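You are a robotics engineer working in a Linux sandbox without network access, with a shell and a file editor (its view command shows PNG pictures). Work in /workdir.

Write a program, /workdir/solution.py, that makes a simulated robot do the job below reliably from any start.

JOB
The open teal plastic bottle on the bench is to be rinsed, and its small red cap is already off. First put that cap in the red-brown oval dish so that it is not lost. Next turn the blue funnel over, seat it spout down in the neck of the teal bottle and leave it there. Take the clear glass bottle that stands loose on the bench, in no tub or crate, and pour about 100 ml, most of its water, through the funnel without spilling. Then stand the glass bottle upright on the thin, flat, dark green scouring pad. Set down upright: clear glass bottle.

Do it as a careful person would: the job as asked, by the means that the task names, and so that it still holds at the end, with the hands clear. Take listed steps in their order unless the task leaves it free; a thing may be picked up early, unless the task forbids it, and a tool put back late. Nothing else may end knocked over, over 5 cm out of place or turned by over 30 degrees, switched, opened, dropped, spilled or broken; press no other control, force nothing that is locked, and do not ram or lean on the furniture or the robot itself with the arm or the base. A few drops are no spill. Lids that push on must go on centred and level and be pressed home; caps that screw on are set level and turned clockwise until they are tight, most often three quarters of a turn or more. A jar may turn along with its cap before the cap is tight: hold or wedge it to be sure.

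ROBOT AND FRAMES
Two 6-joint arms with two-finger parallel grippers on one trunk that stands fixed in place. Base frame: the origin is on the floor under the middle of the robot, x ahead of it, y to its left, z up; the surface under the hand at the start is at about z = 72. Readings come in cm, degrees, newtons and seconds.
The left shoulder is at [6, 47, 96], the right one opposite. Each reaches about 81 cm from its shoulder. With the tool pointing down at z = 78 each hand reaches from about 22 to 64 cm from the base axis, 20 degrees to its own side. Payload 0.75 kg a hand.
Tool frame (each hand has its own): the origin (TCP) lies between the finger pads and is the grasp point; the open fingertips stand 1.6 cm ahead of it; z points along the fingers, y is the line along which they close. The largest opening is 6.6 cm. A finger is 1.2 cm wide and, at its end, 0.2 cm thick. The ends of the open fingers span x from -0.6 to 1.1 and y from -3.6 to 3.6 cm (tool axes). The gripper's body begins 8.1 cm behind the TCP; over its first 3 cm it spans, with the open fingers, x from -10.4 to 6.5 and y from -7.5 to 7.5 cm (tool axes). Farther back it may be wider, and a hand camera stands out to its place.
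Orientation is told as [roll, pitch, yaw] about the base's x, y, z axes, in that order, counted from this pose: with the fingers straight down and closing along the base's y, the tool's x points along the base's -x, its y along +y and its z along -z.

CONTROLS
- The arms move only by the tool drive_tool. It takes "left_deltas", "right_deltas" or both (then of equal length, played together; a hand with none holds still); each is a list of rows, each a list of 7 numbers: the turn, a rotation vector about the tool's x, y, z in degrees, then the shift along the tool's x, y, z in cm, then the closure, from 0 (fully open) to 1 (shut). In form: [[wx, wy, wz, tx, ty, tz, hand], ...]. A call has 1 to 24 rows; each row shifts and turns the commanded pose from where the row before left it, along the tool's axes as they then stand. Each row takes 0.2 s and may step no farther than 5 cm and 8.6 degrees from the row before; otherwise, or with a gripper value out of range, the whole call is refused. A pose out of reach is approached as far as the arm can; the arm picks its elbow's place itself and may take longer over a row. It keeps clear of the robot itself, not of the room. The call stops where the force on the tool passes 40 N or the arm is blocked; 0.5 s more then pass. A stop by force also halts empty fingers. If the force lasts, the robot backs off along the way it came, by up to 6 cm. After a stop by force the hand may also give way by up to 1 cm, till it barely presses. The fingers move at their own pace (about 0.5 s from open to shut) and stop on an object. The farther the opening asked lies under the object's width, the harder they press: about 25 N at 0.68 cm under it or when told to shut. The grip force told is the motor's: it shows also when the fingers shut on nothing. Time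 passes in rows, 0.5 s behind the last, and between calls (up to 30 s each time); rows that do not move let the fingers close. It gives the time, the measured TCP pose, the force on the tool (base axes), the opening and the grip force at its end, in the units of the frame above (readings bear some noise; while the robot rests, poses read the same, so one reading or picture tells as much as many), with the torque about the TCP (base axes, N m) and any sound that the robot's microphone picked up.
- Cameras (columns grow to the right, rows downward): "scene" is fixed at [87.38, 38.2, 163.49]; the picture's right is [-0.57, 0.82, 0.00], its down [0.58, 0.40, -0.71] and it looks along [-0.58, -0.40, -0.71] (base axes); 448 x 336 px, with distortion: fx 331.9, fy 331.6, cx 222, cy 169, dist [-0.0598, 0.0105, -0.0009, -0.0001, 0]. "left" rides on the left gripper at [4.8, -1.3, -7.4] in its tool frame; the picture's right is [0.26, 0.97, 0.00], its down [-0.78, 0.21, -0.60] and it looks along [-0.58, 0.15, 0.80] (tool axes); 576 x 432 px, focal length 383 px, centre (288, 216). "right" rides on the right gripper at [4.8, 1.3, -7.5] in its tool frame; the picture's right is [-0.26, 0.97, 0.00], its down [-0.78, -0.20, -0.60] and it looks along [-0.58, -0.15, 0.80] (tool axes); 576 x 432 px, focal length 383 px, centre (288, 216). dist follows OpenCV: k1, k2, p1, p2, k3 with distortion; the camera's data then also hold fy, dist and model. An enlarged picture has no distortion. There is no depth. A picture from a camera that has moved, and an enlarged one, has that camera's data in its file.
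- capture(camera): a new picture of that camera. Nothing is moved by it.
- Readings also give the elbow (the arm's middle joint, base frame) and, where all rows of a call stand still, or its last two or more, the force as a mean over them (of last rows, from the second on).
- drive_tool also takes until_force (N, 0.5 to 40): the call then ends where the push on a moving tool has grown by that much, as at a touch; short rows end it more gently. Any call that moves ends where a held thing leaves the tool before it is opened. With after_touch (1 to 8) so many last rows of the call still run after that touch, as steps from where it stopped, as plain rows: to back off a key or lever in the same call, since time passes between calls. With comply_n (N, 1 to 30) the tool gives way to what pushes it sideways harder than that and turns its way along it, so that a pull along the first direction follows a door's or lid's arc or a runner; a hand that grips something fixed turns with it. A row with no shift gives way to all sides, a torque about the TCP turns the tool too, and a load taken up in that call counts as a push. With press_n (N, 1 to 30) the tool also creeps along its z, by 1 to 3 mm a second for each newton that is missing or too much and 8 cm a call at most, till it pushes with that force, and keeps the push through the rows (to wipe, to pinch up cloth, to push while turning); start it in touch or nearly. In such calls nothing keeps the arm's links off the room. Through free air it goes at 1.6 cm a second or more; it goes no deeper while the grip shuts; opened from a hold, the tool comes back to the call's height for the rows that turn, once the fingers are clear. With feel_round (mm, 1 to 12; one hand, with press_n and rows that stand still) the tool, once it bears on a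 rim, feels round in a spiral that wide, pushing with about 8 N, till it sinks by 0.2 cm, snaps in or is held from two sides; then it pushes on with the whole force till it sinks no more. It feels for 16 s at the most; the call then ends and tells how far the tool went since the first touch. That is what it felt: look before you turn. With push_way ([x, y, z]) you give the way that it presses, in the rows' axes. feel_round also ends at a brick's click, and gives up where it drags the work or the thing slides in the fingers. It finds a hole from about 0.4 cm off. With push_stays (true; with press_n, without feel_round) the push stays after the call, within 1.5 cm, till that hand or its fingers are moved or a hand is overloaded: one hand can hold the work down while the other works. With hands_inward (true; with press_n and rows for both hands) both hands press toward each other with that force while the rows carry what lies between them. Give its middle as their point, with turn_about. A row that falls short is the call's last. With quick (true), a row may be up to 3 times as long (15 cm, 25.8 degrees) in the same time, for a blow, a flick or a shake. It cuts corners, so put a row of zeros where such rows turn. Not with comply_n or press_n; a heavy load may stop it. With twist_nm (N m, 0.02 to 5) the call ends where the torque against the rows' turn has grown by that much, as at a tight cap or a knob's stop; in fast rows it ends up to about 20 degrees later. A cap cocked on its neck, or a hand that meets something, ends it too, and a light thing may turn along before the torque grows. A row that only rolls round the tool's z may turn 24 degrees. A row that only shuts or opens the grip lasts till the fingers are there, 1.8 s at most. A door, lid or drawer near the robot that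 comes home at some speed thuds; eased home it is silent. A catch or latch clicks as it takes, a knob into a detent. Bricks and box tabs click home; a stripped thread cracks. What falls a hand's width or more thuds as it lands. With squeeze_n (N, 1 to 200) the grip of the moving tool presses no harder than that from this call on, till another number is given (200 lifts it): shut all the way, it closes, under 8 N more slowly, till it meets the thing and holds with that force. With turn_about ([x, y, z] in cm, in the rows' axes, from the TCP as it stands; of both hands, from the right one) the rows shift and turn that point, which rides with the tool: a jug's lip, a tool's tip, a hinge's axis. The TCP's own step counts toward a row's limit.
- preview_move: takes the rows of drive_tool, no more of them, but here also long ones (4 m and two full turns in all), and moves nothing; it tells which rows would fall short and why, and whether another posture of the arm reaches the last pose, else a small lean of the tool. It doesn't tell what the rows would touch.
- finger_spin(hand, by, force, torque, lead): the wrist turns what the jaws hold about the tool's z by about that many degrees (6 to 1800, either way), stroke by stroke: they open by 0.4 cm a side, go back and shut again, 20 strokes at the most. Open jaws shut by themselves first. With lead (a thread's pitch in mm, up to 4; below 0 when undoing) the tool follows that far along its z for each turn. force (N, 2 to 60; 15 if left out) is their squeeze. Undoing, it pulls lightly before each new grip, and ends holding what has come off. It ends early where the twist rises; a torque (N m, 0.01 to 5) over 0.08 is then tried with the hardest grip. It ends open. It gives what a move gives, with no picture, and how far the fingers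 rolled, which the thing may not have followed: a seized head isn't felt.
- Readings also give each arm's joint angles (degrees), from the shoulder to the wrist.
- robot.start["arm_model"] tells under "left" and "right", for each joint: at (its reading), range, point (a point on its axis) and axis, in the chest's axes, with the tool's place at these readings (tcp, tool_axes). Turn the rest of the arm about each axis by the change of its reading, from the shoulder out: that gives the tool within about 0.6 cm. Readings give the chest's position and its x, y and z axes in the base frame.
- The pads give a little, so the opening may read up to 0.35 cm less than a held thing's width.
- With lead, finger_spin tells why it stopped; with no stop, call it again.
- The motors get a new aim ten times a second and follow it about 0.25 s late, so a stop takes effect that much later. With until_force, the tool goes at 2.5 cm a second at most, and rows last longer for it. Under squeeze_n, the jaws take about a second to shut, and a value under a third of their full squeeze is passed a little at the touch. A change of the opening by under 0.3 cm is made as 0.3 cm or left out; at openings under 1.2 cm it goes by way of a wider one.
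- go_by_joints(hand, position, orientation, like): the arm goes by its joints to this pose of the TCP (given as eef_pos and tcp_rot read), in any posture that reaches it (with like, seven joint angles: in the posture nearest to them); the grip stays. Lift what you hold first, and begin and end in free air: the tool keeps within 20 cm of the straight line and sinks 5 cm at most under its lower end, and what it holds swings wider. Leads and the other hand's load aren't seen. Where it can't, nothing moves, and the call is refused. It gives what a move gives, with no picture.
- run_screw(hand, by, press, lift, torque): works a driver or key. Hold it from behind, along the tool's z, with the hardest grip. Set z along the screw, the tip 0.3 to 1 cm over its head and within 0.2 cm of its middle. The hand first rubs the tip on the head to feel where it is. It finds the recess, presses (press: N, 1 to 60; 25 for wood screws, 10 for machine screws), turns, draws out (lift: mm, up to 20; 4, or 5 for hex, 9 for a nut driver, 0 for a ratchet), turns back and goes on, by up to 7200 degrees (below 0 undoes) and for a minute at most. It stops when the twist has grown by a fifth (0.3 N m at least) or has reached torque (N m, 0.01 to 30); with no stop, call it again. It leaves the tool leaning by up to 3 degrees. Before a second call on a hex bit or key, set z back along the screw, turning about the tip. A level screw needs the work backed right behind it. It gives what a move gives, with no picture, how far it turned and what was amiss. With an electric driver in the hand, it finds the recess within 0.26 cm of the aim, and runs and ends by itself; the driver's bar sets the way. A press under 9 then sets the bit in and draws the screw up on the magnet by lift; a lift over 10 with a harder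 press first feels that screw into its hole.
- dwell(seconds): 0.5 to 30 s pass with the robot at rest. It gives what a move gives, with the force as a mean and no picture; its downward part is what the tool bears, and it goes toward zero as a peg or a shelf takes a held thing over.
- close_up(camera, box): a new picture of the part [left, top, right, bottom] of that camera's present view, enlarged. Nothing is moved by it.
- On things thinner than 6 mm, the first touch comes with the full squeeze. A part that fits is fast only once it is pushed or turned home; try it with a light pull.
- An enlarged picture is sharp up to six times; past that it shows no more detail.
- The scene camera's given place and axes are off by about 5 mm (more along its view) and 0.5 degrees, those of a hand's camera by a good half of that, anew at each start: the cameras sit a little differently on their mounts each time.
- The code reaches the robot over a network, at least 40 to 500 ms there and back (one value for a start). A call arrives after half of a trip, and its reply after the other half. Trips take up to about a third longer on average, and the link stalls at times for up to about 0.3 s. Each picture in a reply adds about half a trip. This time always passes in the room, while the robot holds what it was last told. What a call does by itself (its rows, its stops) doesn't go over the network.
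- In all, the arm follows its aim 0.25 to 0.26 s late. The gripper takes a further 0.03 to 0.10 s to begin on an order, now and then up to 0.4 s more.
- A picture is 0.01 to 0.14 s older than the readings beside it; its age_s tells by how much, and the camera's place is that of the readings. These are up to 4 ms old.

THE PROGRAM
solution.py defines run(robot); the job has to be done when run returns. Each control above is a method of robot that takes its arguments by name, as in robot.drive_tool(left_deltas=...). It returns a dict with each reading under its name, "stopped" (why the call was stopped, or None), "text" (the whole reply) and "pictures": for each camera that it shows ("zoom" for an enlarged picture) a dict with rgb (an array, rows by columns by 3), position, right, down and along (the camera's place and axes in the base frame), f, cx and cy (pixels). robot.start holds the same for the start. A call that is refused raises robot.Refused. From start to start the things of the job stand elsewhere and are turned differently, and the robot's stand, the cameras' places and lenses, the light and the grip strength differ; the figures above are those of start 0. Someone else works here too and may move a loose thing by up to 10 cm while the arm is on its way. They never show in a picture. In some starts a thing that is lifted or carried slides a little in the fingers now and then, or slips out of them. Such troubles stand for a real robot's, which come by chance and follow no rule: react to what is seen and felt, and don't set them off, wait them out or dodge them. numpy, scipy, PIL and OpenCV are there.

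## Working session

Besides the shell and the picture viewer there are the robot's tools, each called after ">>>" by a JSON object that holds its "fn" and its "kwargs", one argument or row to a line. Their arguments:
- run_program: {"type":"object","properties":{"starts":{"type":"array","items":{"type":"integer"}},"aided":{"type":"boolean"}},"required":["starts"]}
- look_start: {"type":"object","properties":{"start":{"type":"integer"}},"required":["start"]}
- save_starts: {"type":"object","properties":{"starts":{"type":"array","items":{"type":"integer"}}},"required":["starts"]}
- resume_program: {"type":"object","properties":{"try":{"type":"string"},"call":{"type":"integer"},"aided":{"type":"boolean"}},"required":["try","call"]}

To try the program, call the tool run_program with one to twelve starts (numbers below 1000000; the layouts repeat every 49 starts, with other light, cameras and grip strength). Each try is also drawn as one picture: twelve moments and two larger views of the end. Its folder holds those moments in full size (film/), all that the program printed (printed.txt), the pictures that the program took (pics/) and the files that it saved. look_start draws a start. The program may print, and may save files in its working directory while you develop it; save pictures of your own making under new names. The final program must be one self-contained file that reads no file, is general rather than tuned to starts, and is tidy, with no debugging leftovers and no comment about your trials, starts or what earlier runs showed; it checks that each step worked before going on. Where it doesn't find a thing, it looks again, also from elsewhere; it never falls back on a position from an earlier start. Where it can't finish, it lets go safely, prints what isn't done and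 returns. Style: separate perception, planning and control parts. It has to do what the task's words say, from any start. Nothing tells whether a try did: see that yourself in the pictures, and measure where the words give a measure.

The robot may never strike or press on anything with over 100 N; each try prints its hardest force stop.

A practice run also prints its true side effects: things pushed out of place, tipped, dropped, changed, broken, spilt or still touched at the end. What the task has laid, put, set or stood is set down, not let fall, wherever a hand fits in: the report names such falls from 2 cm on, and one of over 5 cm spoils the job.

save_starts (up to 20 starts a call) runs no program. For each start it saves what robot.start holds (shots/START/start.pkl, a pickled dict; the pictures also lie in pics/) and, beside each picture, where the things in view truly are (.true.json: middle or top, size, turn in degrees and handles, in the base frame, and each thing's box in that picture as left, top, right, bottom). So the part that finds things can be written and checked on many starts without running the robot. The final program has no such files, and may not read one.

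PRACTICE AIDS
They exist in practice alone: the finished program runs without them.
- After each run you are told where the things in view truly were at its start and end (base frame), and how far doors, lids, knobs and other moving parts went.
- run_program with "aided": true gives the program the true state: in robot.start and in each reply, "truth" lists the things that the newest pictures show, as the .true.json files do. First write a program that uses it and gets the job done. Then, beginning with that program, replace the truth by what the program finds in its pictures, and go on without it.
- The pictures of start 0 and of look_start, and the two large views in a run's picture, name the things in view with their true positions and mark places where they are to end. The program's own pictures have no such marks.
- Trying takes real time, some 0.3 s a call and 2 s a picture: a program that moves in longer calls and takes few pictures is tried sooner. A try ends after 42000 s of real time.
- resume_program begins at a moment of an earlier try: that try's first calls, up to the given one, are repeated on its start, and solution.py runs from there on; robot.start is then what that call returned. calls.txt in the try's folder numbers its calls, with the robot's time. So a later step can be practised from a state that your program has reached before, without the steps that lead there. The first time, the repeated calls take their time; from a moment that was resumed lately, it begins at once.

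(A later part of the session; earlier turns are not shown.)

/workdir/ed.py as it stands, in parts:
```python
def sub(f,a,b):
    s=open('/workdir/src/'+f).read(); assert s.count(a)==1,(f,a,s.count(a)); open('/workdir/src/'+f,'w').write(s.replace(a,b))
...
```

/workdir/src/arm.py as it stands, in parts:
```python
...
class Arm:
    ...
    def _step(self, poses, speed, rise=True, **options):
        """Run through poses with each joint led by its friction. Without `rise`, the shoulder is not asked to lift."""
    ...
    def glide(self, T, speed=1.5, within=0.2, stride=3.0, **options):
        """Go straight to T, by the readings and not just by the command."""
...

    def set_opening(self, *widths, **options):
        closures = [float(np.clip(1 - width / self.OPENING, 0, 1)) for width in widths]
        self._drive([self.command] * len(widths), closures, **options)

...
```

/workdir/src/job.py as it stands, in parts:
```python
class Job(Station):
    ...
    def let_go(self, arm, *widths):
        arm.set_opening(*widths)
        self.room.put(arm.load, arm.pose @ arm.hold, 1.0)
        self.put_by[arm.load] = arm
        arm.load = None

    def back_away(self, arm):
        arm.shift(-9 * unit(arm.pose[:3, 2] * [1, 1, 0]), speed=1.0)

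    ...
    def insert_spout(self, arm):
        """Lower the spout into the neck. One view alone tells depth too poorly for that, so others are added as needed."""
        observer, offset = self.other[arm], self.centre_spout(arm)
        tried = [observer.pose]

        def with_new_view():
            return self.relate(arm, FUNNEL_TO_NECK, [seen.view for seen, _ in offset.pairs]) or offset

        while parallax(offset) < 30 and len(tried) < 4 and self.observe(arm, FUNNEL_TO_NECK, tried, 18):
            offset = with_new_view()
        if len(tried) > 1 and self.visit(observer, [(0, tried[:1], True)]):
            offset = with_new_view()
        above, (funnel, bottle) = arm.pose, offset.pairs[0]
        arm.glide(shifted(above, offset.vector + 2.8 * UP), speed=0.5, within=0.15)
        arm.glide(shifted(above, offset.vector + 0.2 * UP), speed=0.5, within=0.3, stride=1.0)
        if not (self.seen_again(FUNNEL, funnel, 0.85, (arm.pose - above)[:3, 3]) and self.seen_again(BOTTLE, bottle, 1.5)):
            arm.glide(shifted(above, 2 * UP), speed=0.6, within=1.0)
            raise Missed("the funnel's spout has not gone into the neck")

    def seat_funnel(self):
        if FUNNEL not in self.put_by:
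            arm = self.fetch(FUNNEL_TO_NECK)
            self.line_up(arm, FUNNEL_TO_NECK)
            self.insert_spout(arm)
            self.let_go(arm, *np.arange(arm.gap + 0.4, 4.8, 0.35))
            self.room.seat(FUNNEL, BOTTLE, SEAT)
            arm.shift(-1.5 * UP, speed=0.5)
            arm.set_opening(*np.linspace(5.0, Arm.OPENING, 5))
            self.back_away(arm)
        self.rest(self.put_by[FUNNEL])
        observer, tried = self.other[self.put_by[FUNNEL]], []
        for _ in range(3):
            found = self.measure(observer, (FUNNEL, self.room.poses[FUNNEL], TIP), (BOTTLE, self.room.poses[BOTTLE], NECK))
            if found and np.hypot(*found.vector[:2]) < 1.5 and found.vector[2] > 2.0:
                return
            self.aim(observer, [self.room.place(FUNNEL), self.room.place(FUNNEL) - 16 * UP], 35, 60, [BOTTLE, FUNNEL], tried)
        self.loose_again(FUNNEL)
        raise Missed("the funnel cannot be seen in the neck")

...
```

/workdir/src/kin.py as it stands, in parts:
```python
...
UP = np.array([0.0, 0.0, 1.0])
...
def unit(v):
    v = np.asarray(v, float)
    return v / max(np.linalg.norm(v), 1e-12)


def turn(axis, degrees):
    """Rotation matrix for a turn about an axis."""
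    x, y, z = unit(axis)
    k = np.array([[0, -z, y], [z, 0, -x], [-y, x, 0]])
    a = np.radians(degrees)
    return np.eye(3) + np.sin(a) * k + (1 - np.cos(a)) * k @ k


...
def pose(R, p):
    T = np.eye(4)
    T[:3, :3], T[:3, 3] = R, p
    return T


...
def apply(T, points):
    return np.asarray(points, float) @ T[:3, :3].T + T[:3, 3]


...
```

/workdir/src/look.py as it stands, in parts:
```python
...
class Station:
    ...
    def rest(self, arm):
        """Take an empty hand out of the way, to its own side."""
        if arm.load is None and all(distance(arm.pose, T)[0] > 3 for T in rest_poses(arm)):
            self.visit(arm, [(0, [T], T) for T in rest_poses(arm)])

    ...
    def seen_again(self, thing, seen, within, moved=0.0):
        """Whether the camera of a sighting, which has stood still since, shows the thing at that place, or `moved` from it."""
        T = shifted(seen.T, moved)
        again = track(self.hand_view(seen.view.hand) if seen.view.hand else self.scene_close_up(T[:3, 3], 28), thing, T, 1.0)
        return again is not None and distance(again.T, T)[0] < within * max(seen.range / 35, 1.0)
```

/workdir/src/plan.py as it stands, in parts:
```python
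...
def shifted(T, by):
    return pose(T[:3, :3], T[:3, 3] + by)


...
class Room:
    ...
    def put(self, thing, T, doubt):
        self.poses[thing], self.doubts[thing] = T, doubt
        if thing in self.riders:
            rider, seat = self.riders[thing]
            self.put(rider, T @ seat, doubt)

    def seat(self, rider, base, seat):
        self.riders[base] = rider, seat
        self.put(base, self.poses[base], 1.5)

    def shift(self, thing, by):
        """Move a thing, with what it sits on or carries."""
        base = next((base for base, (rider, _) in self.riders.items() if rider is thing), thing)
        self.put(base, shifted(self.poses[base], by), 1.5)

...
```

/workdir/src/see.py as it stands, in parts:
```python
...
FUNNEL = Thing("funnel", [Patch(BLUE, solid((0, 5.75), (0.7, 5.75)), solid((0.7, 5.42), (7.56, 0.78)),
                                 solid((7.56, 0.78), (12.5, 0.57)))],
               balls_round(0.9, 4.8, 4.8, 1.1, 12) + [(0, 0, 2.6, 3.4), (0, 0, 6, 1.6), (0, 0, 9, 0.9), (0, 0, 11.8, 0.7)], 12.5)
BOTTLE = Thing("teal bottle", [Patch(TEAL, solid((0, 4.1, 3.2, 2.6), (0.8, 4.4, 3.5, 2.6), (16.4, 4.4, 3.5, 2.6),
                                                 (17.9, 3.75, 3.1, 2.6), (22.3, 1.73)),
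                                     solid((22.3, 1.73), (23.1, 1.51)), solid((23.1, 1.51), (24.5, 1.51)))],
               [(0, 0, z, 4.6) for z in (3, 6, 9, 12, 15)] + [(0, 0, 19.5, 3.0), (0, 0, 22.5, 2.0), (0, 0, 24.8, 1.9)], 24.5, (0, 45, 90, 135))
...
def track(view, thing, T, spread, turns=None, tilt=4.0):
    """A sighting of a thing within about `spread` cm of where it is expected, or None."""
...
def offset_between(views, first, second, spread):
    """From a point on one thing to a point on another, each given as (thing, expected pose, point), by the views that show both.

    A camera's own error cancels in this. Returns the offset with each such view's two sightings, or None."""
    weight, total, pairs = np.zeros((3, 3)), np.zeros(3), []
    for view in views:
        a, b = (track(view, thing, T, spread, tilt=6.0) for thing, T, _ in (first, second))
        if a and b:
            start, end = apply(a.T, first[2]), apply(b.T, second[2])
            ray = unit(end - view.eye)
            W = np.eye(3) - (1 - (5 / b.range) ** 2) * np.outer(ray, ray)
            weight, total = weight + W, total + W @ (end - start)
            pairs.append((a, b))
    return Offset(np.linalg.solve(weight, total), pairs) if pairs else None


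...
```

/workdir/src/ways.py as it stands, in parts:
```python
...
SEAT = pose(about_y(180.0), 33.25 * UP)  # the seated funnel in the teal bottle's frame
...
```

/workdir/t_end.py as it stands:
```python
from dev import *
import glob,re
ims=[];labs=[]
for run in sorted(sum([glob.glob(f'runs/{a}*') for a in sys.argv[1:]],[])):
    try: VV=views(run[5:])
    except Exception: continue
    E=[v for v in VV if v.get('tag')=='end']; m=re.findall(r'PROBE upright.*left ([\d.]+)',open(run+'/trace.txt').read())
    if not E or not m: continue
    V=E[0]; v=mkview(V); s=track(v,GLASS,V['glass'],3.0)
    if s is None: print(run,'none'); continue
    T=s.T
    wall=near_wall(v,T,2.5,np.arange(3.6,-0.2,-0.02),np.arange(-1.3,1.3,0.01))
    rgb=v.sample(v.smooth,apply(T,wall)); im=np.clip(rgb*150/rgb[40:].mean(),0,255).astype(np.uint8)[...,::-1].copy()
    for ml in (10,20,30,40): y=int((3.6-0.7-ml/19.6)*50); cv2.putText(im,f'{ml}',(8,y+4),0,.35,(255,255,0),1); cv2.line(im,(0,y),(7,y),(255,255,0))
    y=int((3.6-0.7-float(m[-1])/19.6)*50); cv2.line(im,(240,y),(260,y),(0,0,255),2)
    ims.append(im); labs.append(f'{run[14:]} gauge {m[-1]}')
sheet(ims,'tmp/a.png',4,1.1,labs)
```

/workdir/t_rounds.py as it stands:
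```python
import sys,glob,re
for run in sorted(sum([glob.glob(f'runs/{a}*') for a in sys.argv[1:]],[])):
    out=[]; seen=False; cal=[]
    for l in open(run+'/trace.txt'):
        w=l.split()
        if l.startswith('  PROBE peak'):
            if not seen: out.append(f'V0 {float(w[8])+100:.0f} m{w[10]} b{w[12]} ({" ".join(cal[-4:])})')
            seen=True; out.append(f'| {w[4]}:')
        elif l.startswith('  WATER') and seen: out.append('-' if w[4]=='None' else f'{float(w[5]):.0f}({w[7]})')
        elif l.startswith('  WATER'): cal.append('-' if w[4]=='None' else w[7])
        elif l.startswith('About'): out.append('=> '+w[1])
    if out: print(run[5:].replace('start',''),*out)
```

```bash
cd /workdir && cat src/plan.py src/water.py
```

```text
TALL = BENCH + 36.0  # no other gear on the bench stands higher
EASY_LIFT, HARD_LIFT = 10.8, 12.0  # N m on a shoulder: up to the first it surely rises, past the second it may stall
STAND = np.array([17.0, 83.0])  # front and top of the robot's own stand
HAND_BALLS = np.array([(0, 0, -10.5, 3.0), (0, 4.8, -9.8, 2.7), (0, -4.8, -9.8, 2.7), (4.4, 0, -8.6, 2.2),
                       (-4.5, 0, -10.8, 2.5), (-8.2, 0, -10.4, 2.6), (0, 0, -14.5, 3.6), (0, 0, -19, 3.8)])
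FINGER_BALLS = np.array([(0.4, 0.1, 0.6, 0.9), (0.5, 0.7, -2.2, 1.5), (0.6, 1.2, -5.5, 2.1)])


def moved_balls(T, balls):
    return np.c_[apply(T, balls[:, :3]), balls[:, 3]]


def shifted(T, by):
    return pose(T[:3, :3], T[:3, 3] + by)


def turn_onto(a, b):
    """The least turn that takes direction a to direction b."""
    return turn(np.cross(a, b), np.degrees(np.arccos(np.clip(unit(a) @ unit(b), -1, 1))))


class Room:
    """Where the things are believed to be, and which parts of the bench are taken by other gear."""

    STEP = 2.0
    CELLS = bench_grid((0, 110), (-90, 90), STEP)
    REACH = bench_grid((16, 77), (-58, 56), 1.0).reshape(-1, 3)

    def __init__(self):
        self.poses, self.doubts = {}, {}
        self.riders = {}  # for a thing: the thing that sits on it, and its pose there
        self.set_clutter(np.ones(self.CELLS.shape[:2], np.uint8))

    def set_clutter(self, taken):
        self.free = np.minimum(cv2.distanceTransform(1 - taken, cv2.DIST_L2, 5), 50) * self.STEP

    def put(self, thing, T, doubt):
        self.poses[thing], self.doubts[thing] = T, doubt
        if thing in self.riders:
            rider, seat = self.riders[thing]
            self.put(rider, T @ seat, doubt)

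    def seat(self, rider, base, seat):
        self.riders[base] = rider, seat
        self.put(base, self.poses[base], 1.5)

    def shift(self, thing, by):
        """Move a thing, with what it sits on or carries."""
        base = next((base for base, (rider, _) in self.riders.items() if rider is thing), thing)
        self.put(base, shifted(self.poses[base], by), 1.5)

    def place(self, thing):
        return self.poses[thing][:3, 3]

    def haunts(self, thing):
        """The places on the bench where a thing may be by now."""
        if thing not in self.poses:
            return self.REACH
        return self.REACH[np.linalg.norm(self.REACH - self.place(thing), axis=1) < 14 + self.doubts[thing]]

    def free_spots(self, thing):
        """Places between the two arms where a thing could stand well clear of all else, the best first."""
        spots, balls = bench_grid((28, 60), (-24, 25), 4.0).reshape(-1, 3), self.balls([thing])
        clear = np.minimum((cdist(spots[:, :2], balls[:, :2]) - balls[:, 3]).min(1), self.clutter_gap(spots) - 5)
        merit = np.minimum(clear, 14) - np.linalg.norm(spots - [44, 0, BENCH], axis=1) / 5
        return [spots[k] for k in np.argsort(-merit)[:20] if clear[k] > 8]

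    def note(self, thing, seen):
        """Take a sighting of a thing on the bench into account; True if the thing has been moved."""
        T = pose(turn_onto(seen.T[:3, 2], UP) @ seen.T[:3, :3], [*seen.T[:2, 3], BENCH])
        moved = thing in self.poses and distance(T, self.poses[thing])[0] > 1.6 * (seen.doubt + self.doubts[thing])
        if moved or seen.doubt <= self.doubts.get(thing, np.inf):
            self.put(thing, T, seen.doubt)
        return moved

    def balls(self, skip=()):
        return np.vstack([np.zeros((0, 4))] + [moved_balls(T, t.balls) for t, T in self.poses.items() if t not in skip])

    def clutter_gap(self, points):
        index = np.moveaxis((points[..., :2] - self.CELLS[0, 0, :2]) / self.STEP, -1, 0)
        return np.hypot(map_coordinates(self.free, index, order=1, mode="nearest"), np.maximum(points[..., 2] - TALL, 0))


def arm_balls(arm, q, loaded=True):
    """Balls round the arm, its hand and its load, for a table of joint angles: centres and radii."""
    fingers = FINGER_BALLS + [0, arm.gap / 2, 0, 0]
    balls = [HAND_BALLS, fingers, fingers * [1, -1, 1, 1]]
    if loaded and arm.load:
        balls.append(moved_balls(arm.hold, arm.load.balls))
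    balls = np.vstack(balls)
    elbow, wrist, tcp, R = arm.kin.frames(q)
    links = [elbow + share * (wrist - elbow) for share in np.linspace(0, 0.84, 6)]
    centres = np.concatenate([np.stack(links, 1), tcp[:, None] + balls[:, :3] @ np.swapaxes(R, 1, 2)], 1)
    return centres, np.r_[np.full(len(links), 4.0), balls[:, 3]]


def rest_poses(arm):
    return [pose(tool_axes(0, 90), arm.kin.shoulder + [ahead, 0, 22]) for ahead in (22, 28)]


Plan = namedtuple("Plan", "cost path label")


class Planner:
    """Chooses postures and paths for one arm among the things, the clutter and the other arm."""

    WANTED = np.array([4.0, 4.0, 2.0, 3.0, 7.0])  # cm from: things, other arm, bench, stand, clutter
    NEEDED = np.array([0.2, 1.0, -1.0, 0.0, -1.0])

    def __init__(self, arm, other, room):
        self.arm, self.other, self.room, self.kin = arm, other, room, arm.kin

    def _other_balls(self, loaded=True):
        centres, radii = arm_balls(self.other, self.other.q[None], loaded)
        return np.c_[centres[0], radii]

    def gaps(self, q, skip=()):
        """The least clearance from each kind of obstacle over a table of joint angles."""
        centres, radii = arm_balls(self.arm, np.atleast_2d(q))
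        x, z = centres[..., 0], centres[..., 2]
        found = []
        for balls in (self.room.balls((*skip, self.arm.load, self.other.load)), self._other_balls()):
            apart = cdist(centres.reshape(-1, 3), balls[:, :3]) - balls[:, 3]
            found.append(apart.min(1, initial=50.0).reshape(x.shape))
        found += [z - BENCH, np.hypot(np.maximum(x - STAND[0], 0), np.maximum(z - STAND[1], 0)), self.room.clutter_gap(centres)]
        return np.array([(gap - radii).min() for gap in found])

    def hidden(self, eye, points, skip):
        """The share of the points that things or the other arm hide from an eye."""
        balls = np.vstack([self.room.balls((*skip, self.other.load)), self._other_balls(False)])
        ways = points - eye
        along = np.clip((balls[:, :3] - eye) @ ways.T / np.sum(ways ** 2, 1), 0, 0.9)
        miss = np.linalg.norm(eye + along[..., None] * ways - balls[:, None, :3], axis=-1)
        return np.mean(np.any(miss < balls[:, 3:], 0))

    def _joint_line(self, first, poses):
        line = [first]
        for T in poses:
            q = self.kin.nearest(T, line[-1])
            if q is None or np.abs(q - line[-1]).max() > 22:
                return None
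            line.append(q)
        return np.array(line)

    def _strain(self, line, fine, lifted):
        """A cost for postures near a joint's limit or full stretch, too heavy to lift from or, for fine work, with a straight wrist."""
        room = np.minimum(line - self.kin.limits[:, 0], self.kin.limits[:, 1] - line).min()
        return (3 * ramp(room, 15, 3) ** 2 + 6 * ramp(line[:, 2].min(), 65, 35) ** 2
                + 5 * max(self.kin.burden(line, lifted).max() - EASY_LIFT, 0) ** 2
                + fine * 5 * ramp(np.abs(line[:, 4]).min(), 28, 5) ** 2)

    def lines(self, options, skip, fine, lifted):
        """For options (cost, key poses, label): the feasible ones as (cost, joint line, label), best first."""
        found = []
        for cost, keys, label in options:
            starts = self.kin.solutions(keys[0])
            if not starts or not self.kin.solutions(keys[-1]):
                continue
            poses = [T for a, b in zip(keys, keys[1:]) for T in straight(a, b, 2.0)]
            for line in filter(lambda line: line is not None, (self._joint_line(q, poses) for q in starts)):
                gaps = self.gaps(line, skip)
                if np.all(gaps > self.NEEDED):
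                    crowding = 10 * np.sum(ramp(gaps, self.WANTED, self.NEEDED) ** 2)
                    travel = np.abs(line[0] - self.arm.q).sum() / 200 + 0.5 * (line[0, 4] * self.arm.q[4] < 0)
                    found.append((cost + crowding + travel + self._strain(line, fine, lifted), line, label))
        return sorted(found, key=lambda a: a[0])

    def _exits(self, q, waist):
        """This posture, others above it and drawn back from it, and one swung round to this angle of the waist."""
        T = self.kin.forward(q)
        back = unit((self.kin.shoulder - T[:3, 3]) * [1, 1, 0])
        ways = [rise * UP + pull for rise in (0, 6, 12, 20, 28, 36) for pull in (0 * back, 10 * back, 20 * back, -8 * T[:3, 2])]
        return [q, np.r_[waist, q[1:]]] + [a for a in (self.kin.nearest(shifted(T, way), q) for way in ways[1:]) if a is not None]

    def _leg(self, a, b, least, upright):
        q = np.linspace(a, b, 3 + int(np.abs(b - a).max() / 2.5))
        if upright < 180 and (self.kin.frames(q)[3] @ self.arm.hold[:3, 2])[:, 2].min() < np.cos(np.radians(upright)):
            return False
        if self.arm.load and b[1] < a[1] - 1:
            burdens = self.kin.burden(np.vstack([self.arm.q, q]), self.arm.load.mass)
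            if burdens.max() > max(burdens[0] + 0.2, HARD_LIFT):
                return False
        return np.all(self.gaps(q[::5]) >= least) and np.all(self.gaps(q) >= least)

    def route(self, goal, care, upright):
        """Joint waypoints to a posture, or None.

        `care` is the share of the wanted clearance that is kept, and `upright` how far the load may lean on the way."""
        start, wanted = self.arm.q, self.NEEDED + care * (self.WANTED - self.NEEDED)
        at_start, at_goal = (np.minimum(self.gaps(q) - 0.4, wanted) for q in (start, goal))
        outs = [q for q in self._exits(start, goal[0]) if self._leg(start, q, at_start, upright)]
        ins = [q for q in self._exits(goal, start[0]) if self._leg(q, goal, at_goal, upright)]
        paths = [np.array([start, a, b, goal]) for a in outs for b in ins]
        paths.sort(key=lambda path: np.linalg.norm(np.diff(path, axis=0) * [1, 1, 1, 0.4, 0.4, 0.2], axis=1).sum())
        for least in (wanted, np.minimum(at_start, at_goal)):
            for path in paths:
                if self._leg(path[1], path[2], least, upright):
                    return path[1:]
        return None

    def choose(self, options, skip=(), fine=True, lifted=0.0, then=None):
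        """A plan for the best option that can be reached from here, or None.

        `lifted` is the mass that has to be raised along an option, and `then` plans what is to follow it."""
        weighed, open_ = [], []
        for cost, line, label in self.lines(options, skip, fine, lifted):
            if len(weighed) < 12 and all(np.abs(line[0] - q).max() > 18 for q in weighed):
                weighed.append(line[0])
                sequel = then(line[-1], label) if then else Plan(0.0, None, None)
                open_ += [(cost + sequel.cost, line[0], label)] if sequel else []
        leans = (30, 50) if self.arm.load is GLASS else (180,)
        for (concession, (care, upright)), (cost, q, label) in product(enumerate(product((1.0, 0.4), leans)), sorted(open_, key=lambda a: a[0])):
            path = self.route(q, care, upright)
            if path is not None:
                return Plan(cost + 2 * concession, path, label)
        return None

    def holding(self, thing, grip, q):
        """A planner for this arm as it would be at q, with a thing in this grip."""
        arm = copy(self.arm)
        arm.q, arm.load, arm.hold = q, thing, centred(inverse(grip))
        return Planner(arm, self.other, self.room)

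    def finding(self, thing, place):
        """A planner for this arm as it would be with both hands empty and at rest, and a thing standing at a place."""
        arms, room = [copy(self.arm), copy(self.other)], copy(self.room)
        for arm in arms:
            arm.q, arm.load, arm.gap = arm.kin.solutions(rest_poses(arm)[0])[0], None, arm.OPENING
        room.poses = {**room.poses, thing: pose(np.eye(3), place)}
        return Planner(*arms, room)

    def placings(self, place, ways):
        """Options that take the load along these ways about a place."""
        return [(cost, [shifted(T, place) @ inverse(self.arm.hold) for T in keys], label) for cost, keys, label in ways]

    def pickings(self, thing, grips):
        """Options that take up a thing by these grips."""
        T = self.room.poses[thing]
        return [(cost, [T @ shifted(grip, stations[0]), T @ grip, shifted(T @ grip, 7 * UP)], (grip, stations))
                for cost, grip, stations in grips]

    def plan_carry(self, errand):
        options = self.placings(apply(self.room.poses[errand.target], errand.goal), errand.ways)
        return self.choose(options, errand.skip, lifted=errand.lifted)

    def plan_pick(self, errand):
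        """A plan to take up the errand's thing such that it can then be brought to its goal."""
        def then(q, label):
            return self.holding(errand.thing, label[0], q).plan_carry(errand)

        return self.choose(self.pickings(errand.thing, errand.grips), [errand.thing], lifted=errand.thing.mass, then=then)

    def viewpoints(self, points, best_range, best_dip, skip=()):
        """Options that aim the hand's camera at the middle of some points."""
        past_fingers = unit([0.4, -0.3, 1] if self.arm.load else [0, -0.22, 1])
        for azimuth, steeper, farther in product(range(-120, 121, 15), (0, 15, -15, -30), (0, 6, 12, 20, 30)):
            R = tool_axes(azimuth, best_dip + steeper)
            T = pose(R, np.mean(points, 0) - R @ apply(self.arm.mount, (best_range + farther) * past_fingers))
            if self.kin.solutions(T):
                blocked = self.hidden(apply(T, self.arm.mount[:3, 3]), np.array(points), skip)
                yield 15 * blocked + farther / 5 + abs(steeper) / 15, [T], T
GLASS_INSIDE = np.array([(0.7, 2.5), (10.5, 2.5), (12, 2.2), (13.2, 1.3), (14.5, 1.9), (16, 1.8), (18, 1.5), (20, 1.1), (21, 0.8), (22.8, 0.8)])


def water_volume(up, level):
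    """Millilitres in the glass bottle below the plane up . p = level, which is given in the bottle's frame."""
    z, dz = np.linspace(*GLASS_INSIDE[[0, -1], 0], 400, retstep=True)
    r = np.interp(z, *GLASS_INSIDE.T)
    a = np.arccos(np.clip((up[2] * z - level) / (r * max(np.hypot(*up[:2]), 0.02)), -1, 1))
    return dz * np.sum(r * r * (a - np.sin(a) * np.cos(a)))


def water_level(up, volume):
    return brentq(lambda level: water_volume(up, level) - max(volume, 0.1), -30, 30, xtol=0.01)


def water_surface(view, T, least, most, misreads):
    """The water's surface in the frame of the tipped glass bottle at T, as (up, level), or None.

    It is the clearest line on the near wall, above the label, that stands for `least` to `most` millilitres.
    `misreads` are the angles by which the bottle may be tipped farther than T says."""
    step, radius = 0.03, GLASS_INSIDE[0, 1]
    wall = near_wall(view, T, radius, np.arange(6.85, 10.8, step), np.arange(-1.0, 1.0, step / radius))
    tangent = np.cross(UP, wall) / radius
    rgb = cv2.GaussianBlur(np.log(view.sample(view.smooth, apply(T, wall)) + 4), (0, 0), 1.0)
    gradient = np.array(np.gradient(np.stack([rgb.mean(-1), rgb[..., 0] - rgb[..., 2]]), step, axis=(1, 2)))
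    along, around = gradient / np.maximum(np.sqrt(np.sum(gradient ** 2, (0, 1))), 0.7)
    clearest, surface = 0.29, None
    for misread in misreads:
        up = turn(np.cross(UP, T[2, :3]), misread) @ T[2, :3]
        bins = np.round((wall @ up + 10) / step).astype(int).ravel()
        brighter, browner, length = (np.bincount(bins, a.ravel())
                                     for a in (*(along * up[2] + around * (tangent @ up)), np.hypot(up[2], tangent @ up)))
        clarity = np.sqrt(gaussian_filter1d((brighter ** 2 + browner ** 2) / (length + 40) ** 2, 1.5))
        levels = np.arange(len(clarity)) * step - 10
        clarity *= (levels > water_level(up, least)) & (levels < water_level(up, most))
        if clarity.max() > clearest:
            clearest, surface = clarity.max(), (up, levels[clarity.argmax()])
    return surface


class Gauge:
    """Reads the water in the held glass bottle, and learns its own errors from one filling seen at several tilts."""

    def __init__(self):
        self.misread, self.bias = 0.0, 0.0  # degrees of tilt beyond the arm's reading, and cm by which the line is seen too high

    def calibrate(self, looks, least, most):
        """Learn from (view, the bottle's pose) pairs at growing tilts; returns the millilitres, or None."""
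        found = [(water_surface(view, T, least, most, np.arange(-8, 8.1, 0.5)), lean(T)) for view, T in looks]
        found = [(*surface, tilt) for surface, tilt in found if surface]
        if len(found) < 4:
            return None
        self.misread = np.median([np.degrees(np.arccos(up[2])) - tilt for up, _, tilt in found[-4:]])
        biases = np.arange(-0.25, 0.26, 0.02)
        volumes = np.array([[water_volume(up, level - bias * np.hypot(*up[:2])) for up, level, _ in found] for bias in biases])
        middles = np.median(volumes, 1)
        best = np.argmin(np.minimum(np.abs(volumes - middles[:, None]), 6).mean(1) + 30 * biases ** 2)
        self.bias = biases[best]
        return middles[best]

    def read(self, view, T, least, most):
        surface = water_surface(view, T, least, most, self.misread + np.arange(-2, 2.1, 0.5))
        return surface and water_volume(surface[0], surface[1] - self.bias)
```

```bash
cd /workdir && cat ed.py && python - <<'EOF'
from ed import *
sub('see','''    A camera's own error cancels in this. Returns the offset with each such view's two sightings, or None."""
    weight, total, pairs = np.zeros((3, 3)), np.zeros(3), []
    for view in views:
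        a, b = (track(view, thing, T, spread, tilt=6.0) for thing, T, _ in (first, second))
        if a and b:
            start, end = apply(a.T, first[2]), apply(b.T, second[2])
            ray = unit(end - view.eye)
            W = np.eye(3) - (1 - (5 / b.range) ** 2) * np.outer(ray, ray)
            weight, total = weight + W, total + W @ (end - start)
''','''    The error in a camera's place cancels in this, and so does its tilt where the teal bottle shows the vertical.
    Returns the offset with each such view's two sightings, or None."""
    weight, total, pairs, plumb = np.zeros((3, 3)), np.zeros(3), [], second[0] is BOTTLE
    for view in views:
        a = track(view, *first[:2], spread, tilt=6.0)
        b = track(view, *second[:2], spread, tilt=0.5 if plumb and view.hand is None else 6.0)
        if a and b:
            level = turn_onto(b.T[:3, 2], UP) if plumb else np.eye(3)
            start, end = apply(a.T, first[2]), apply(b.T, second[2])
            ray = level @ unit(end - view.eye)
            W = min(a.support, b.support) ** 2 * (np.eye(3) - (1 - (5 / b.range) ** 2) * np.outer(ray, ray))
            weight, total = weight + W, total + W @ level @ (end - start)
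''')
sub('plan','''def shifted(T, by):
    return pose(T[:3, :3], T[:3, 3] + by)


def turn_onto(a, b):
    """The least turn that takes direction a to direction b."""
    return turn(np.cross(a, b), np.degrees(np.arccos(np.clip(unit(a) @ unit(b), -1, 1))))


''','')
sub('arm','''    def set_opening(''','''    def sink(self, T):
        """Go down to T in short steps, and give up where the tool is held up; returns the height that is left."""
        heights = [np.inf, np.inf, self.pose[2, 3] - T[2, 3]]
        while 0.3 < heights[-1] < heights[-3] - 0.25:
            self._step([shifted(T, max(heights[-1] - 0.9, 0) * UP)], 0.5)
            heights.append(self.pose[2, 3] - T[2, 3])
        return heights[-1]

    def set_opening(''')
sub('job','''        arm.set_opening(*widths)
        self.room.put(arm.load, arm.pose @ arm.hold, 1.0)
        self.put_by[arm.load] = arm
        arm.load = None
''','''        self.room.put(arm.load, arm.pose @ arm.hold, 1.0)
        self.put_by[arm.load], arm.load = arm, None
        arm.set_opening(*widths)
''')
sub('job','''        arm.glide(shifted(above, offset.vector + 0.2 * UP), speed=0.5, within=0.3, stride=1.0)
        if not (self.seen_again(FUNNEL, funnel, 0.85, (arm.pose - above)[:3, 3]) and self.seen_again(BOTTLE, bottle, 1.5)):
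''','''        sunk = arm.sink(shifted(above, offset.vector + 0.2 * UP)) < 0.8
        if not (sunk and self.seen_again(FUNNEL, funnel, 0.85, (arm.pose - above)[:3, 3]) and self.seen_again(BOTTLE, bottle, 1.5)):
''')
sub('job','''            self.room.seat(FUNNEL, BOTTLE, SEAT)
            arm.shift(-1.5''','''            arm.shift(-1.5''')
sub('job','''            self.back_away(arm)
        self.rest(self.put_by[FUNNEL])
''','''            self.back_away(arm)
        self.room.seat(FUNNEL, BOTTLE, SEAT)
        self.rest(self.put_by[FUNNEL])
''')
EOF
cat src/kin.py src/cam.py
```

```text
def sub(f,a,b):
    s=open('/workdir/src/'+f).read(); assert s.count(a)==1,(f,a,s.count(a)); open('/workdir/src/'+f,'w').write(s.replace(a,b))
def between(f,a,b,new):
    s=open('/workdir/src/'+f).read(); i=s.index(a); j=s.index(b,i+1) if b else len(s); open('/workdir/src/'+f,'w').write(s[:i]+new+s[j:])
from collections import namedtuple
from contextlib import suppress
from copy import copy
from itertools import product

import cv2
import numpy as np
from scipy.ndimage import gaussian_filter1d, map_coordinates
from scipy.optimize import brentq
from scipy.spatial.distance import cdist
from scipy.spatial.transform import Rotation

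UP = np.array([0.0, 0.0, 1.0])
TOOL_DOWN = np.diag([-1.0, 1.0, -1.0])


def unit(v):
    v = np.asarray(v, float)
    return v / max(np.linalg.norm(v), 1e-12)


def turn(axis, degrees):
    """Rotation matrix for a turn about an axis."""
    x, y, z = unit(axis)
    k = np.array([[0, -z, y], [z, 0, -x], [-y, x, 0]])
    a = np.radians(degrees)
    return np.eye(3) + np.sin(a) * k + (1 - np.cos(a)) * k @ k


def rotvec(R):
    return Rotation.from_matrix(R).as_rotvec(degrees=True)


def from_rotvec(w):
    return Rotation.from_rotvec(w, degrees=True).as_matrix()


def pose(R, p):
    T = np.eye(4)
    T[:3, :3], T[:3, 3] = R, p
    return T


def inverse(T):
    return pose(T[:3, :3].T, -T[:3, :3].T @ T[:3, 3])


def apply(T, points):
    return np.asarray(points, float) @ T[:3, :3].T + T[:3, 3]


def lean(T):
    return np.degrees(np.arccos(np.clip(T[2, 2], -1, 1)))


def wrap(degrees):
    return (degrees + 180.0) % 360.0 - 180.0


def pose_from_reading(position, angles):
    return pose(Rotation.from_euler("xyz", angles, degrees=True).as_matrix() @ TOOL_DOWN, position)


def about_y(degrees):
    c, s = np.cos(np.radians(degrees)), np.sin(np.radians(degrees))
    o, i = np.zeros_like(c), np.ones_like(c)
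    return np.stack([c, o, s, o, i, o, -s, o, c], -1).reshape(np.shape(c) + (3, 3))


def about_z(degrees):
    c, s = np.cos(np.radians(degrees)), np.sin(np.radians(degrees))
    o, i = np.zeros_like(c), np.ones_like(c)
    return np.stack([c, -s, o, s, c, o, o, o, i], -1).reshape(np.shape(c) + (3, 3))


class Kinematics:
    """Closed-form kinematics of one arm: waist, shoulder, elbow and a roll-pitch-roll wrist."""

    JOINTS = [0, 1, 3, 4, 5, 6]

    def __init__(self, model, chest):
        T, points, axes = np.eye(4), [], []
        for j in self.JOINTS:
            point, axis = np.array(model["point"][j]), model["axis"][j]
            points.append(apply(T, point))
            axes.append(T[:3, :3] @ axis)
            R = turn(axis, -model["at"][j])
            T = T @ pose(R, point - R @ point)
        self.shoulder = points[1] + chest
        self.upper = points[2] - points[1]
        self.fore = np.linalg.norm(points[4] - points[2])
        self.hand = np.linalg.norm(apply(T, model["tcp"]) - points[4])
        self.sign = np.sign([axis[np.argmax(np.abs(axis))] for axis in axes])
        self.limits = np.array(model["range"])[self.JOINTS]

    def frames(self, q):
        """Elbow, wrist, and the tool's position and axes, for joint angles of shape (..., 6)."""
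        q = np.moveaxis(np.asarray(q, float) * self.sign, -1, 0)
        R = about_z(q[0]) @ about_y(q[1])
        elbow = self.shoulder + R @ self.upper
        R = R @ about_y(q[2])
        wrist = elbow + self.fore * R[..., 2]
        R = R @ about_z(q[3]) @ about_y(q[4]) @ about_z(q[5])
        return elbow, wrist, wrist + self.hand * R[..., 2], R

    def forward(self, q):
        _, _, tcp, R = self.frames(q)
        return pose(R, tcp)

    def burden(self, q, load):
        """The torque (N m) that the arm's own weight and a load (kg) put on the shoulder."""
        elbow, wrist, tcp, _ = self.frames(q)
        lever = sum(mass * (point - self.shoulder) for mass, point in ((0.96, elbow), (1.01, wrist), (0.41 + load, tcp)))
        return 0.0981 * np.sum(lever * about_z(np.asarray(q, float)[..., 0] * self.sign[0])[..., 0], -1)

    def solutions(self, T, margin=3.0):
        """The joint angles (none, one or two sets) that put the tool at T."""
        x, y, h = T[:3, 3] - self.hand * T[:3, 2] - self.shoulder
        upper, span = np.linalg.norm(self.upper), np.sqrt(x * x + y * y + h * h)
        if not 8.0 < span < upper + self.fore - 0.8:
            return []
        lean = np.degrees(np.arctan2(self.upper[0], self.upper[2]))
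        rise = np.degrees(np.arccos((upper ** 2 + span ** 2 - self.fore ** 2) / (2 * upper * span)))
        bend = np.degrees(np.arccos((span ** 2 - upper ** 2 - self.fore ** 2) / (2 * upper * self.fore)))
        waist = np.degrees(np.arctan2(y, x))
        shoulder = np.degrees(np.arctan2(np.hypot(x, y), h)) - rise - lean
        elbow = bend + lean
        W = (about_z(waist) @ about_y(shoulder + elbow)).T @ T[:3, :3]
        roll = np.degrees(np.arctan2(W[1, 2], W[0, 2]))
        pitch = np.degrees(np.arccos(np.clip(W[2, 2], -1, 1)))
        spin = np.degrees(np.arctan2(W[2, 1], -W[2, 0]))
        found = []
        for wrist in ((roll, pitch, spin), (roll + 180, -pitch, spin + 180)):
            q = wrap(np.array((waist, shoulder, elbow) + wrist) * self.sign)
            if np.all(q > self.limits[:, 0] + margin) and np.all(q < self.limits[:, 1] - margin):
                found.append(q)
        return found

    def nearest(self, T, like, margin=3.0):
        found = self.solutions(T, margin)
        return min(found, key=lambda q: np.abs(q - like).sum()) if found else None


def tool_axes(azimuth, dip):
    """Tool axes with the fingers pointing along `azimuth`, `dip` degrees below level, and closing level."""
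    return about_z(azimuth) @ about_y(90.0 + dip)


def distance(A, B):
    """How far two poses lie apart, in cm and in degrees."""
    return np.linalg.norm(A[:3, 3] - B[:3, 3]), np.linalg.norm(rotvec(A[:3, :3].T @ B[:3, :3]))


def straight(A, B, stride):
    """Poses from just after A up to B, about `stride` cm or 3 * `stride` degrees apart."""
    shift, twist = distance(A, B)
    n = max(1, int(np.ceil(max(shift, twist / 3) / stride)))
    w = rotvec(A[:3, :3].T @ B[:3, :3])
    return [pose(A[:3, :3] @ from_rotvec(w * k / n), A[:3, 3] + (B[:3, 3] - A[:3, 3]) * k / n) for k in range(1, n + 1)]
BENCH, BENCH_EDGE = 72.0, 20.0  # the height of its top, and how far ahead it begins


def ramp(x, a, b):
    return np.clip((x - a) / (b - a), 0.0, 1.0)


class Colour:
    """A range of hue (degrees), saturation and brightness (0 to 255), with soft borders."""

    def __init__(self, hue, saturation, brightness=(12, 25), too_vivid=(300, 301)):
        self.hue, self.saturation, self.brightness, self.too_vivid = hue, saturation, brightness, too_vivid

    def likeness(self, h, s, v):
        a, b, c, d = self.hue
        h = b + wrap(h - b)
        vivid = ramp(s, *self.too_vivid) * ramp(v, 30, 60)
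        return ramp(h, a, b) * ramp(h, d, c) * ramp(s, *self.saturation) * ramp(v, *self.brightness) * (1 - vivid)


class View:
    """A picture with its camera; `frame` takes camera axes (right, down, along) to the base frame."""

    def __init__(self, picture, hand=None, screens=()):
        self.rgb = np.ascontiguousarray(picture["rgb"], np.uint8)
        axes = np.array([picture["right"], picture["down"], picture["along"]], float).T
        self.frame = pose(Rotation.from_matrix(axes).as_matrix(), picture["position"])
        self.eye = self.frame[:3, 3]
        self.f = float(picture["f"])
        self.K = np.array([[self.f, 0, picture["cx"]], [0, picture.get("fy", self.f), picture["cy"]], [0, 0, 1]], float)
        self.dist = np.array(picture.get("dist", np.zeros(5)), float)
        self.height, self.width = self.rgb.shape[:2]
        self.hand = hand
        self.smooth = cv2.GaussianBlur(self.rgb.astype(np.float32), (0, 0), 0.7)
        h, s, v = np.moveaxis(cv2.cvtColor(self.smooth, cv2.COLOR_RGB2HSV), -1, 0)
        self.hsv = h, 255 * s, v
        self.maps = {}
        self.open = np.ones((self.height, self.width), np.float32)
        for points in screens:
            self.screen(points)

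    def project(self, points):
        """Pixels of points; those behind or far beside the camera land far outside the picture."""
        p = apply(inverse(self.frame), points)
        depth = np.maximum(p[..., 2], 1e-3)
        x, y = p[..., 0] / depth, p[..., 1] / depth
        shrink = np.minimum(1.0, 20.0 / np.maximum(np.hypot(x, y), 1e-9))
        x, y = x * shrink, y * shrink
        if self.dist.any():
            k1, k2, p1, p2, _ = self.dist
            r2 = np.minimum(x * x + y * y, 1.5)
            gain = 1 + k1 * r2 + k2 * r2 * r2
            x, y = x * gain + 2 * p1 * x * y + p2 * (r2 + 2 * x * x), y * gain + p1 * (r2 + 2 * y * y) + 2 * p2 * x * y
        return np.stack([self.K[0, 0] * x + self.K[0, 2] - 0.5, self.K[1, 1] * y + self.K[1, 2] - 0.5], -1)

    def rays(self, pixels):
        flat = np.asarray(pixels, float).reshape(-1, 1, 2) + 0.5
        xy = cv2.undistortPoints(flat, self.K, self.dist).reshape(-1, 2)
        d = np.c_[xy, np.ones(len(xy))] @ self.frame[:3, :3].T
        return (d / np.linalg.norm(d, axis=1, keepdims=True)).reshape(np.shape(pixels)[:-1] + (3,))

    def screen(self, points, margin=3):
        """Mark the part of the picture that a convex body hides."""
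        hull = cv2.convexHull(np.round(self.project(points)).astype(np.int32))
        cv2.fillConvexPoly(self.open, hull, 0.0)
        cv2.polylines(self.open, [hull], True, 0.0, 2 * margin + 1)

    def likeness(self, colour):
        if colour not in self.maps:
            self.maps[colour] = colour.likeness(*self.hsv).astype(np.float32)
        return self.maps[colour]

    def sample(self, image, points):
        """Values of an image of this view at a table of points; zero outside the picture."""
        uv = self.project(points).astype(np.float32)
        return cv2.remap(image, uv[..., 0], uv[..., 1], cv2.INTER_LINEAR)

    def shows(self, points):
        return self.sample(self.open, np.reshape(points, (-1, 1, 3))).reshape(np.shape(points)[:-1]) > 0.99Traceback (most recent call last):
  File "<stdin>", line 2, in <module>
  File "/workdir/ed.py", line 2, in sub
    s=open('/workdir/src/'+f).read(); assert s.count(a)==1,(f,a,s.count(a)); open('/workdir/src/'+f,'w').write(s.replace(a,b))
      ~~~~^^^^^^^^^^^^^^^^^^^
FileNotFoundError: [Errno 2] No such file or directory: '/workdir/src/see'
```

```bash
cd /workdir && python t_rounds.py 041; python t_end.py 041; grep -n -B12 -A6 "dish is not" runs/041_start101/trace.txt | cut -c1-170
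```

```text
041_101 V0 132 m-2.5 b-0.13 (-1.5 -2.5 -2.5 -2.5) | 93.8: 39(-0.5) | 93.2: 34(-0.5) | 93.9: 27(-0.5) => 100
041_102 V0 129 m3.3 b0.03 (4.0 3.0 2.5 3.5) | 93.2: 60(4.3) | 94.5: 43(2.3) | 94.6: 37(1.3) | 95.1: 31(1.3) => 99
041_109 V0 133 m-3.7 b0.05 (-3.5 -3.0 -4.0 -4.0) | 93.3: 55(-1.7) | 93.7: 40(-1.7) | 93.6: 38(-3.2) => 97
041_138 V0 135 m0.5 b0.03 (0.0 0.5 0.5 0.5) | 93.5: 54(2.0) | 93.5: 45(1.5) | 93.3: 40(0.5) => 97
041_59 V0 138 m-3.2 b0.15 (-4.0 -3.5 -3.0 -3.0) | 93.2: 61(-1.7) | 93.2: 46(-3.3) => 98
041_60 V0 133 m-3.7 b0.05 (-3.0 -3.0 -4.5 -4.5) | 93.5: 54(-2.2) | 92.7: 48(-2.2) | 94.1: 40(-2.7) | 94.8: 32(-3.8) => 103
041_94 V0 131 m-3.0 b-0.03 (-3.0 -3.0 -3.0 -3.0) | 93.0: 48(-5.0) | 93.5: 49(-1.5) | 94.9: 35(-2.5) | 95.1: 17(-1.0) => 113
34-  v9 c15 left spot red cap: [31.86  5.77 71.07] ax [0. 0. 1.] sup 0.98 vis 1.00 err [-0.14  0.77]
35-  v9 c15 left spot scouring pad: [ 61.1  -13.78  70.59] ax [-0.01  0.01  1.  ] sup 0.99 vis 0.93 err [ 0.   -0.18]
36-  plan left 5.8 [ 58.  34.  82.   0.  64. -47.] [ 6.7 43.5 11.  10.2  8.9] 1.2s
37-[46s c16] close_in left red cap   
38-  v10 c18 left track red cap: [32.15  6.07 71.73] ax [ 0.01 -0.05  1.  ] sup 0.99 vis 1.00 
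39-  v11 c22 left track red cap: [32.16  5.96 71.82] ax [-0.   -0.03  1.  ] sup 0.99 vis 1.00 
40-  plan left 4.1 [ 51.  15. 114.   0.  51. -45.] [16.2 46.   9.3  9.1  6.3] 0.1s
41-  plan left 4.1 [ 51.  15. 114.   0.  51. -45.] [16.2 46.   9.3  9.1  6.3] 0.1s
42-  v12 c39 left track oval dish: NONE
43-[81s c39] inspect left oval dish
44-  plan left 0.6 [ 66. -20. 137.   3.  48. -10.] [16.7 46.  18.3  7.3  8.3] 0.2s
45-  v13 c41 left spot oval dish: [35.35 18.37 71.61] ax [-0.01 -0.01  1.  ] sup 0.85 vis 0.63 err [0.25 0.87]
46:Trying again: the dish is not where it was.
47-[85s c41] cap_into_dish
48-  plan left 4.5 [ 44.  21. 104.   0.  54.  -4.] [15.2 46.   9.3 15.2  6.1] 0.1s
49-  plan left 4.5 [ 44.  21. 104.   0.  54.  -4.] [15.2 46.   9.3 15.2  6.1] 0.1s
50-  v14 c43 left track oval dish: [34.96 18.44 71.38] ax [ 0.01 -0.02  1.  ] sup 0.85 vis 0.34 
51-[97s c47] let_go left  
52-  v15 c54 left track oval dish: [34.89 18.46 71.42] ax [ 0.   -0.02  1.  ] sup 0.78 vis 0.62 
```

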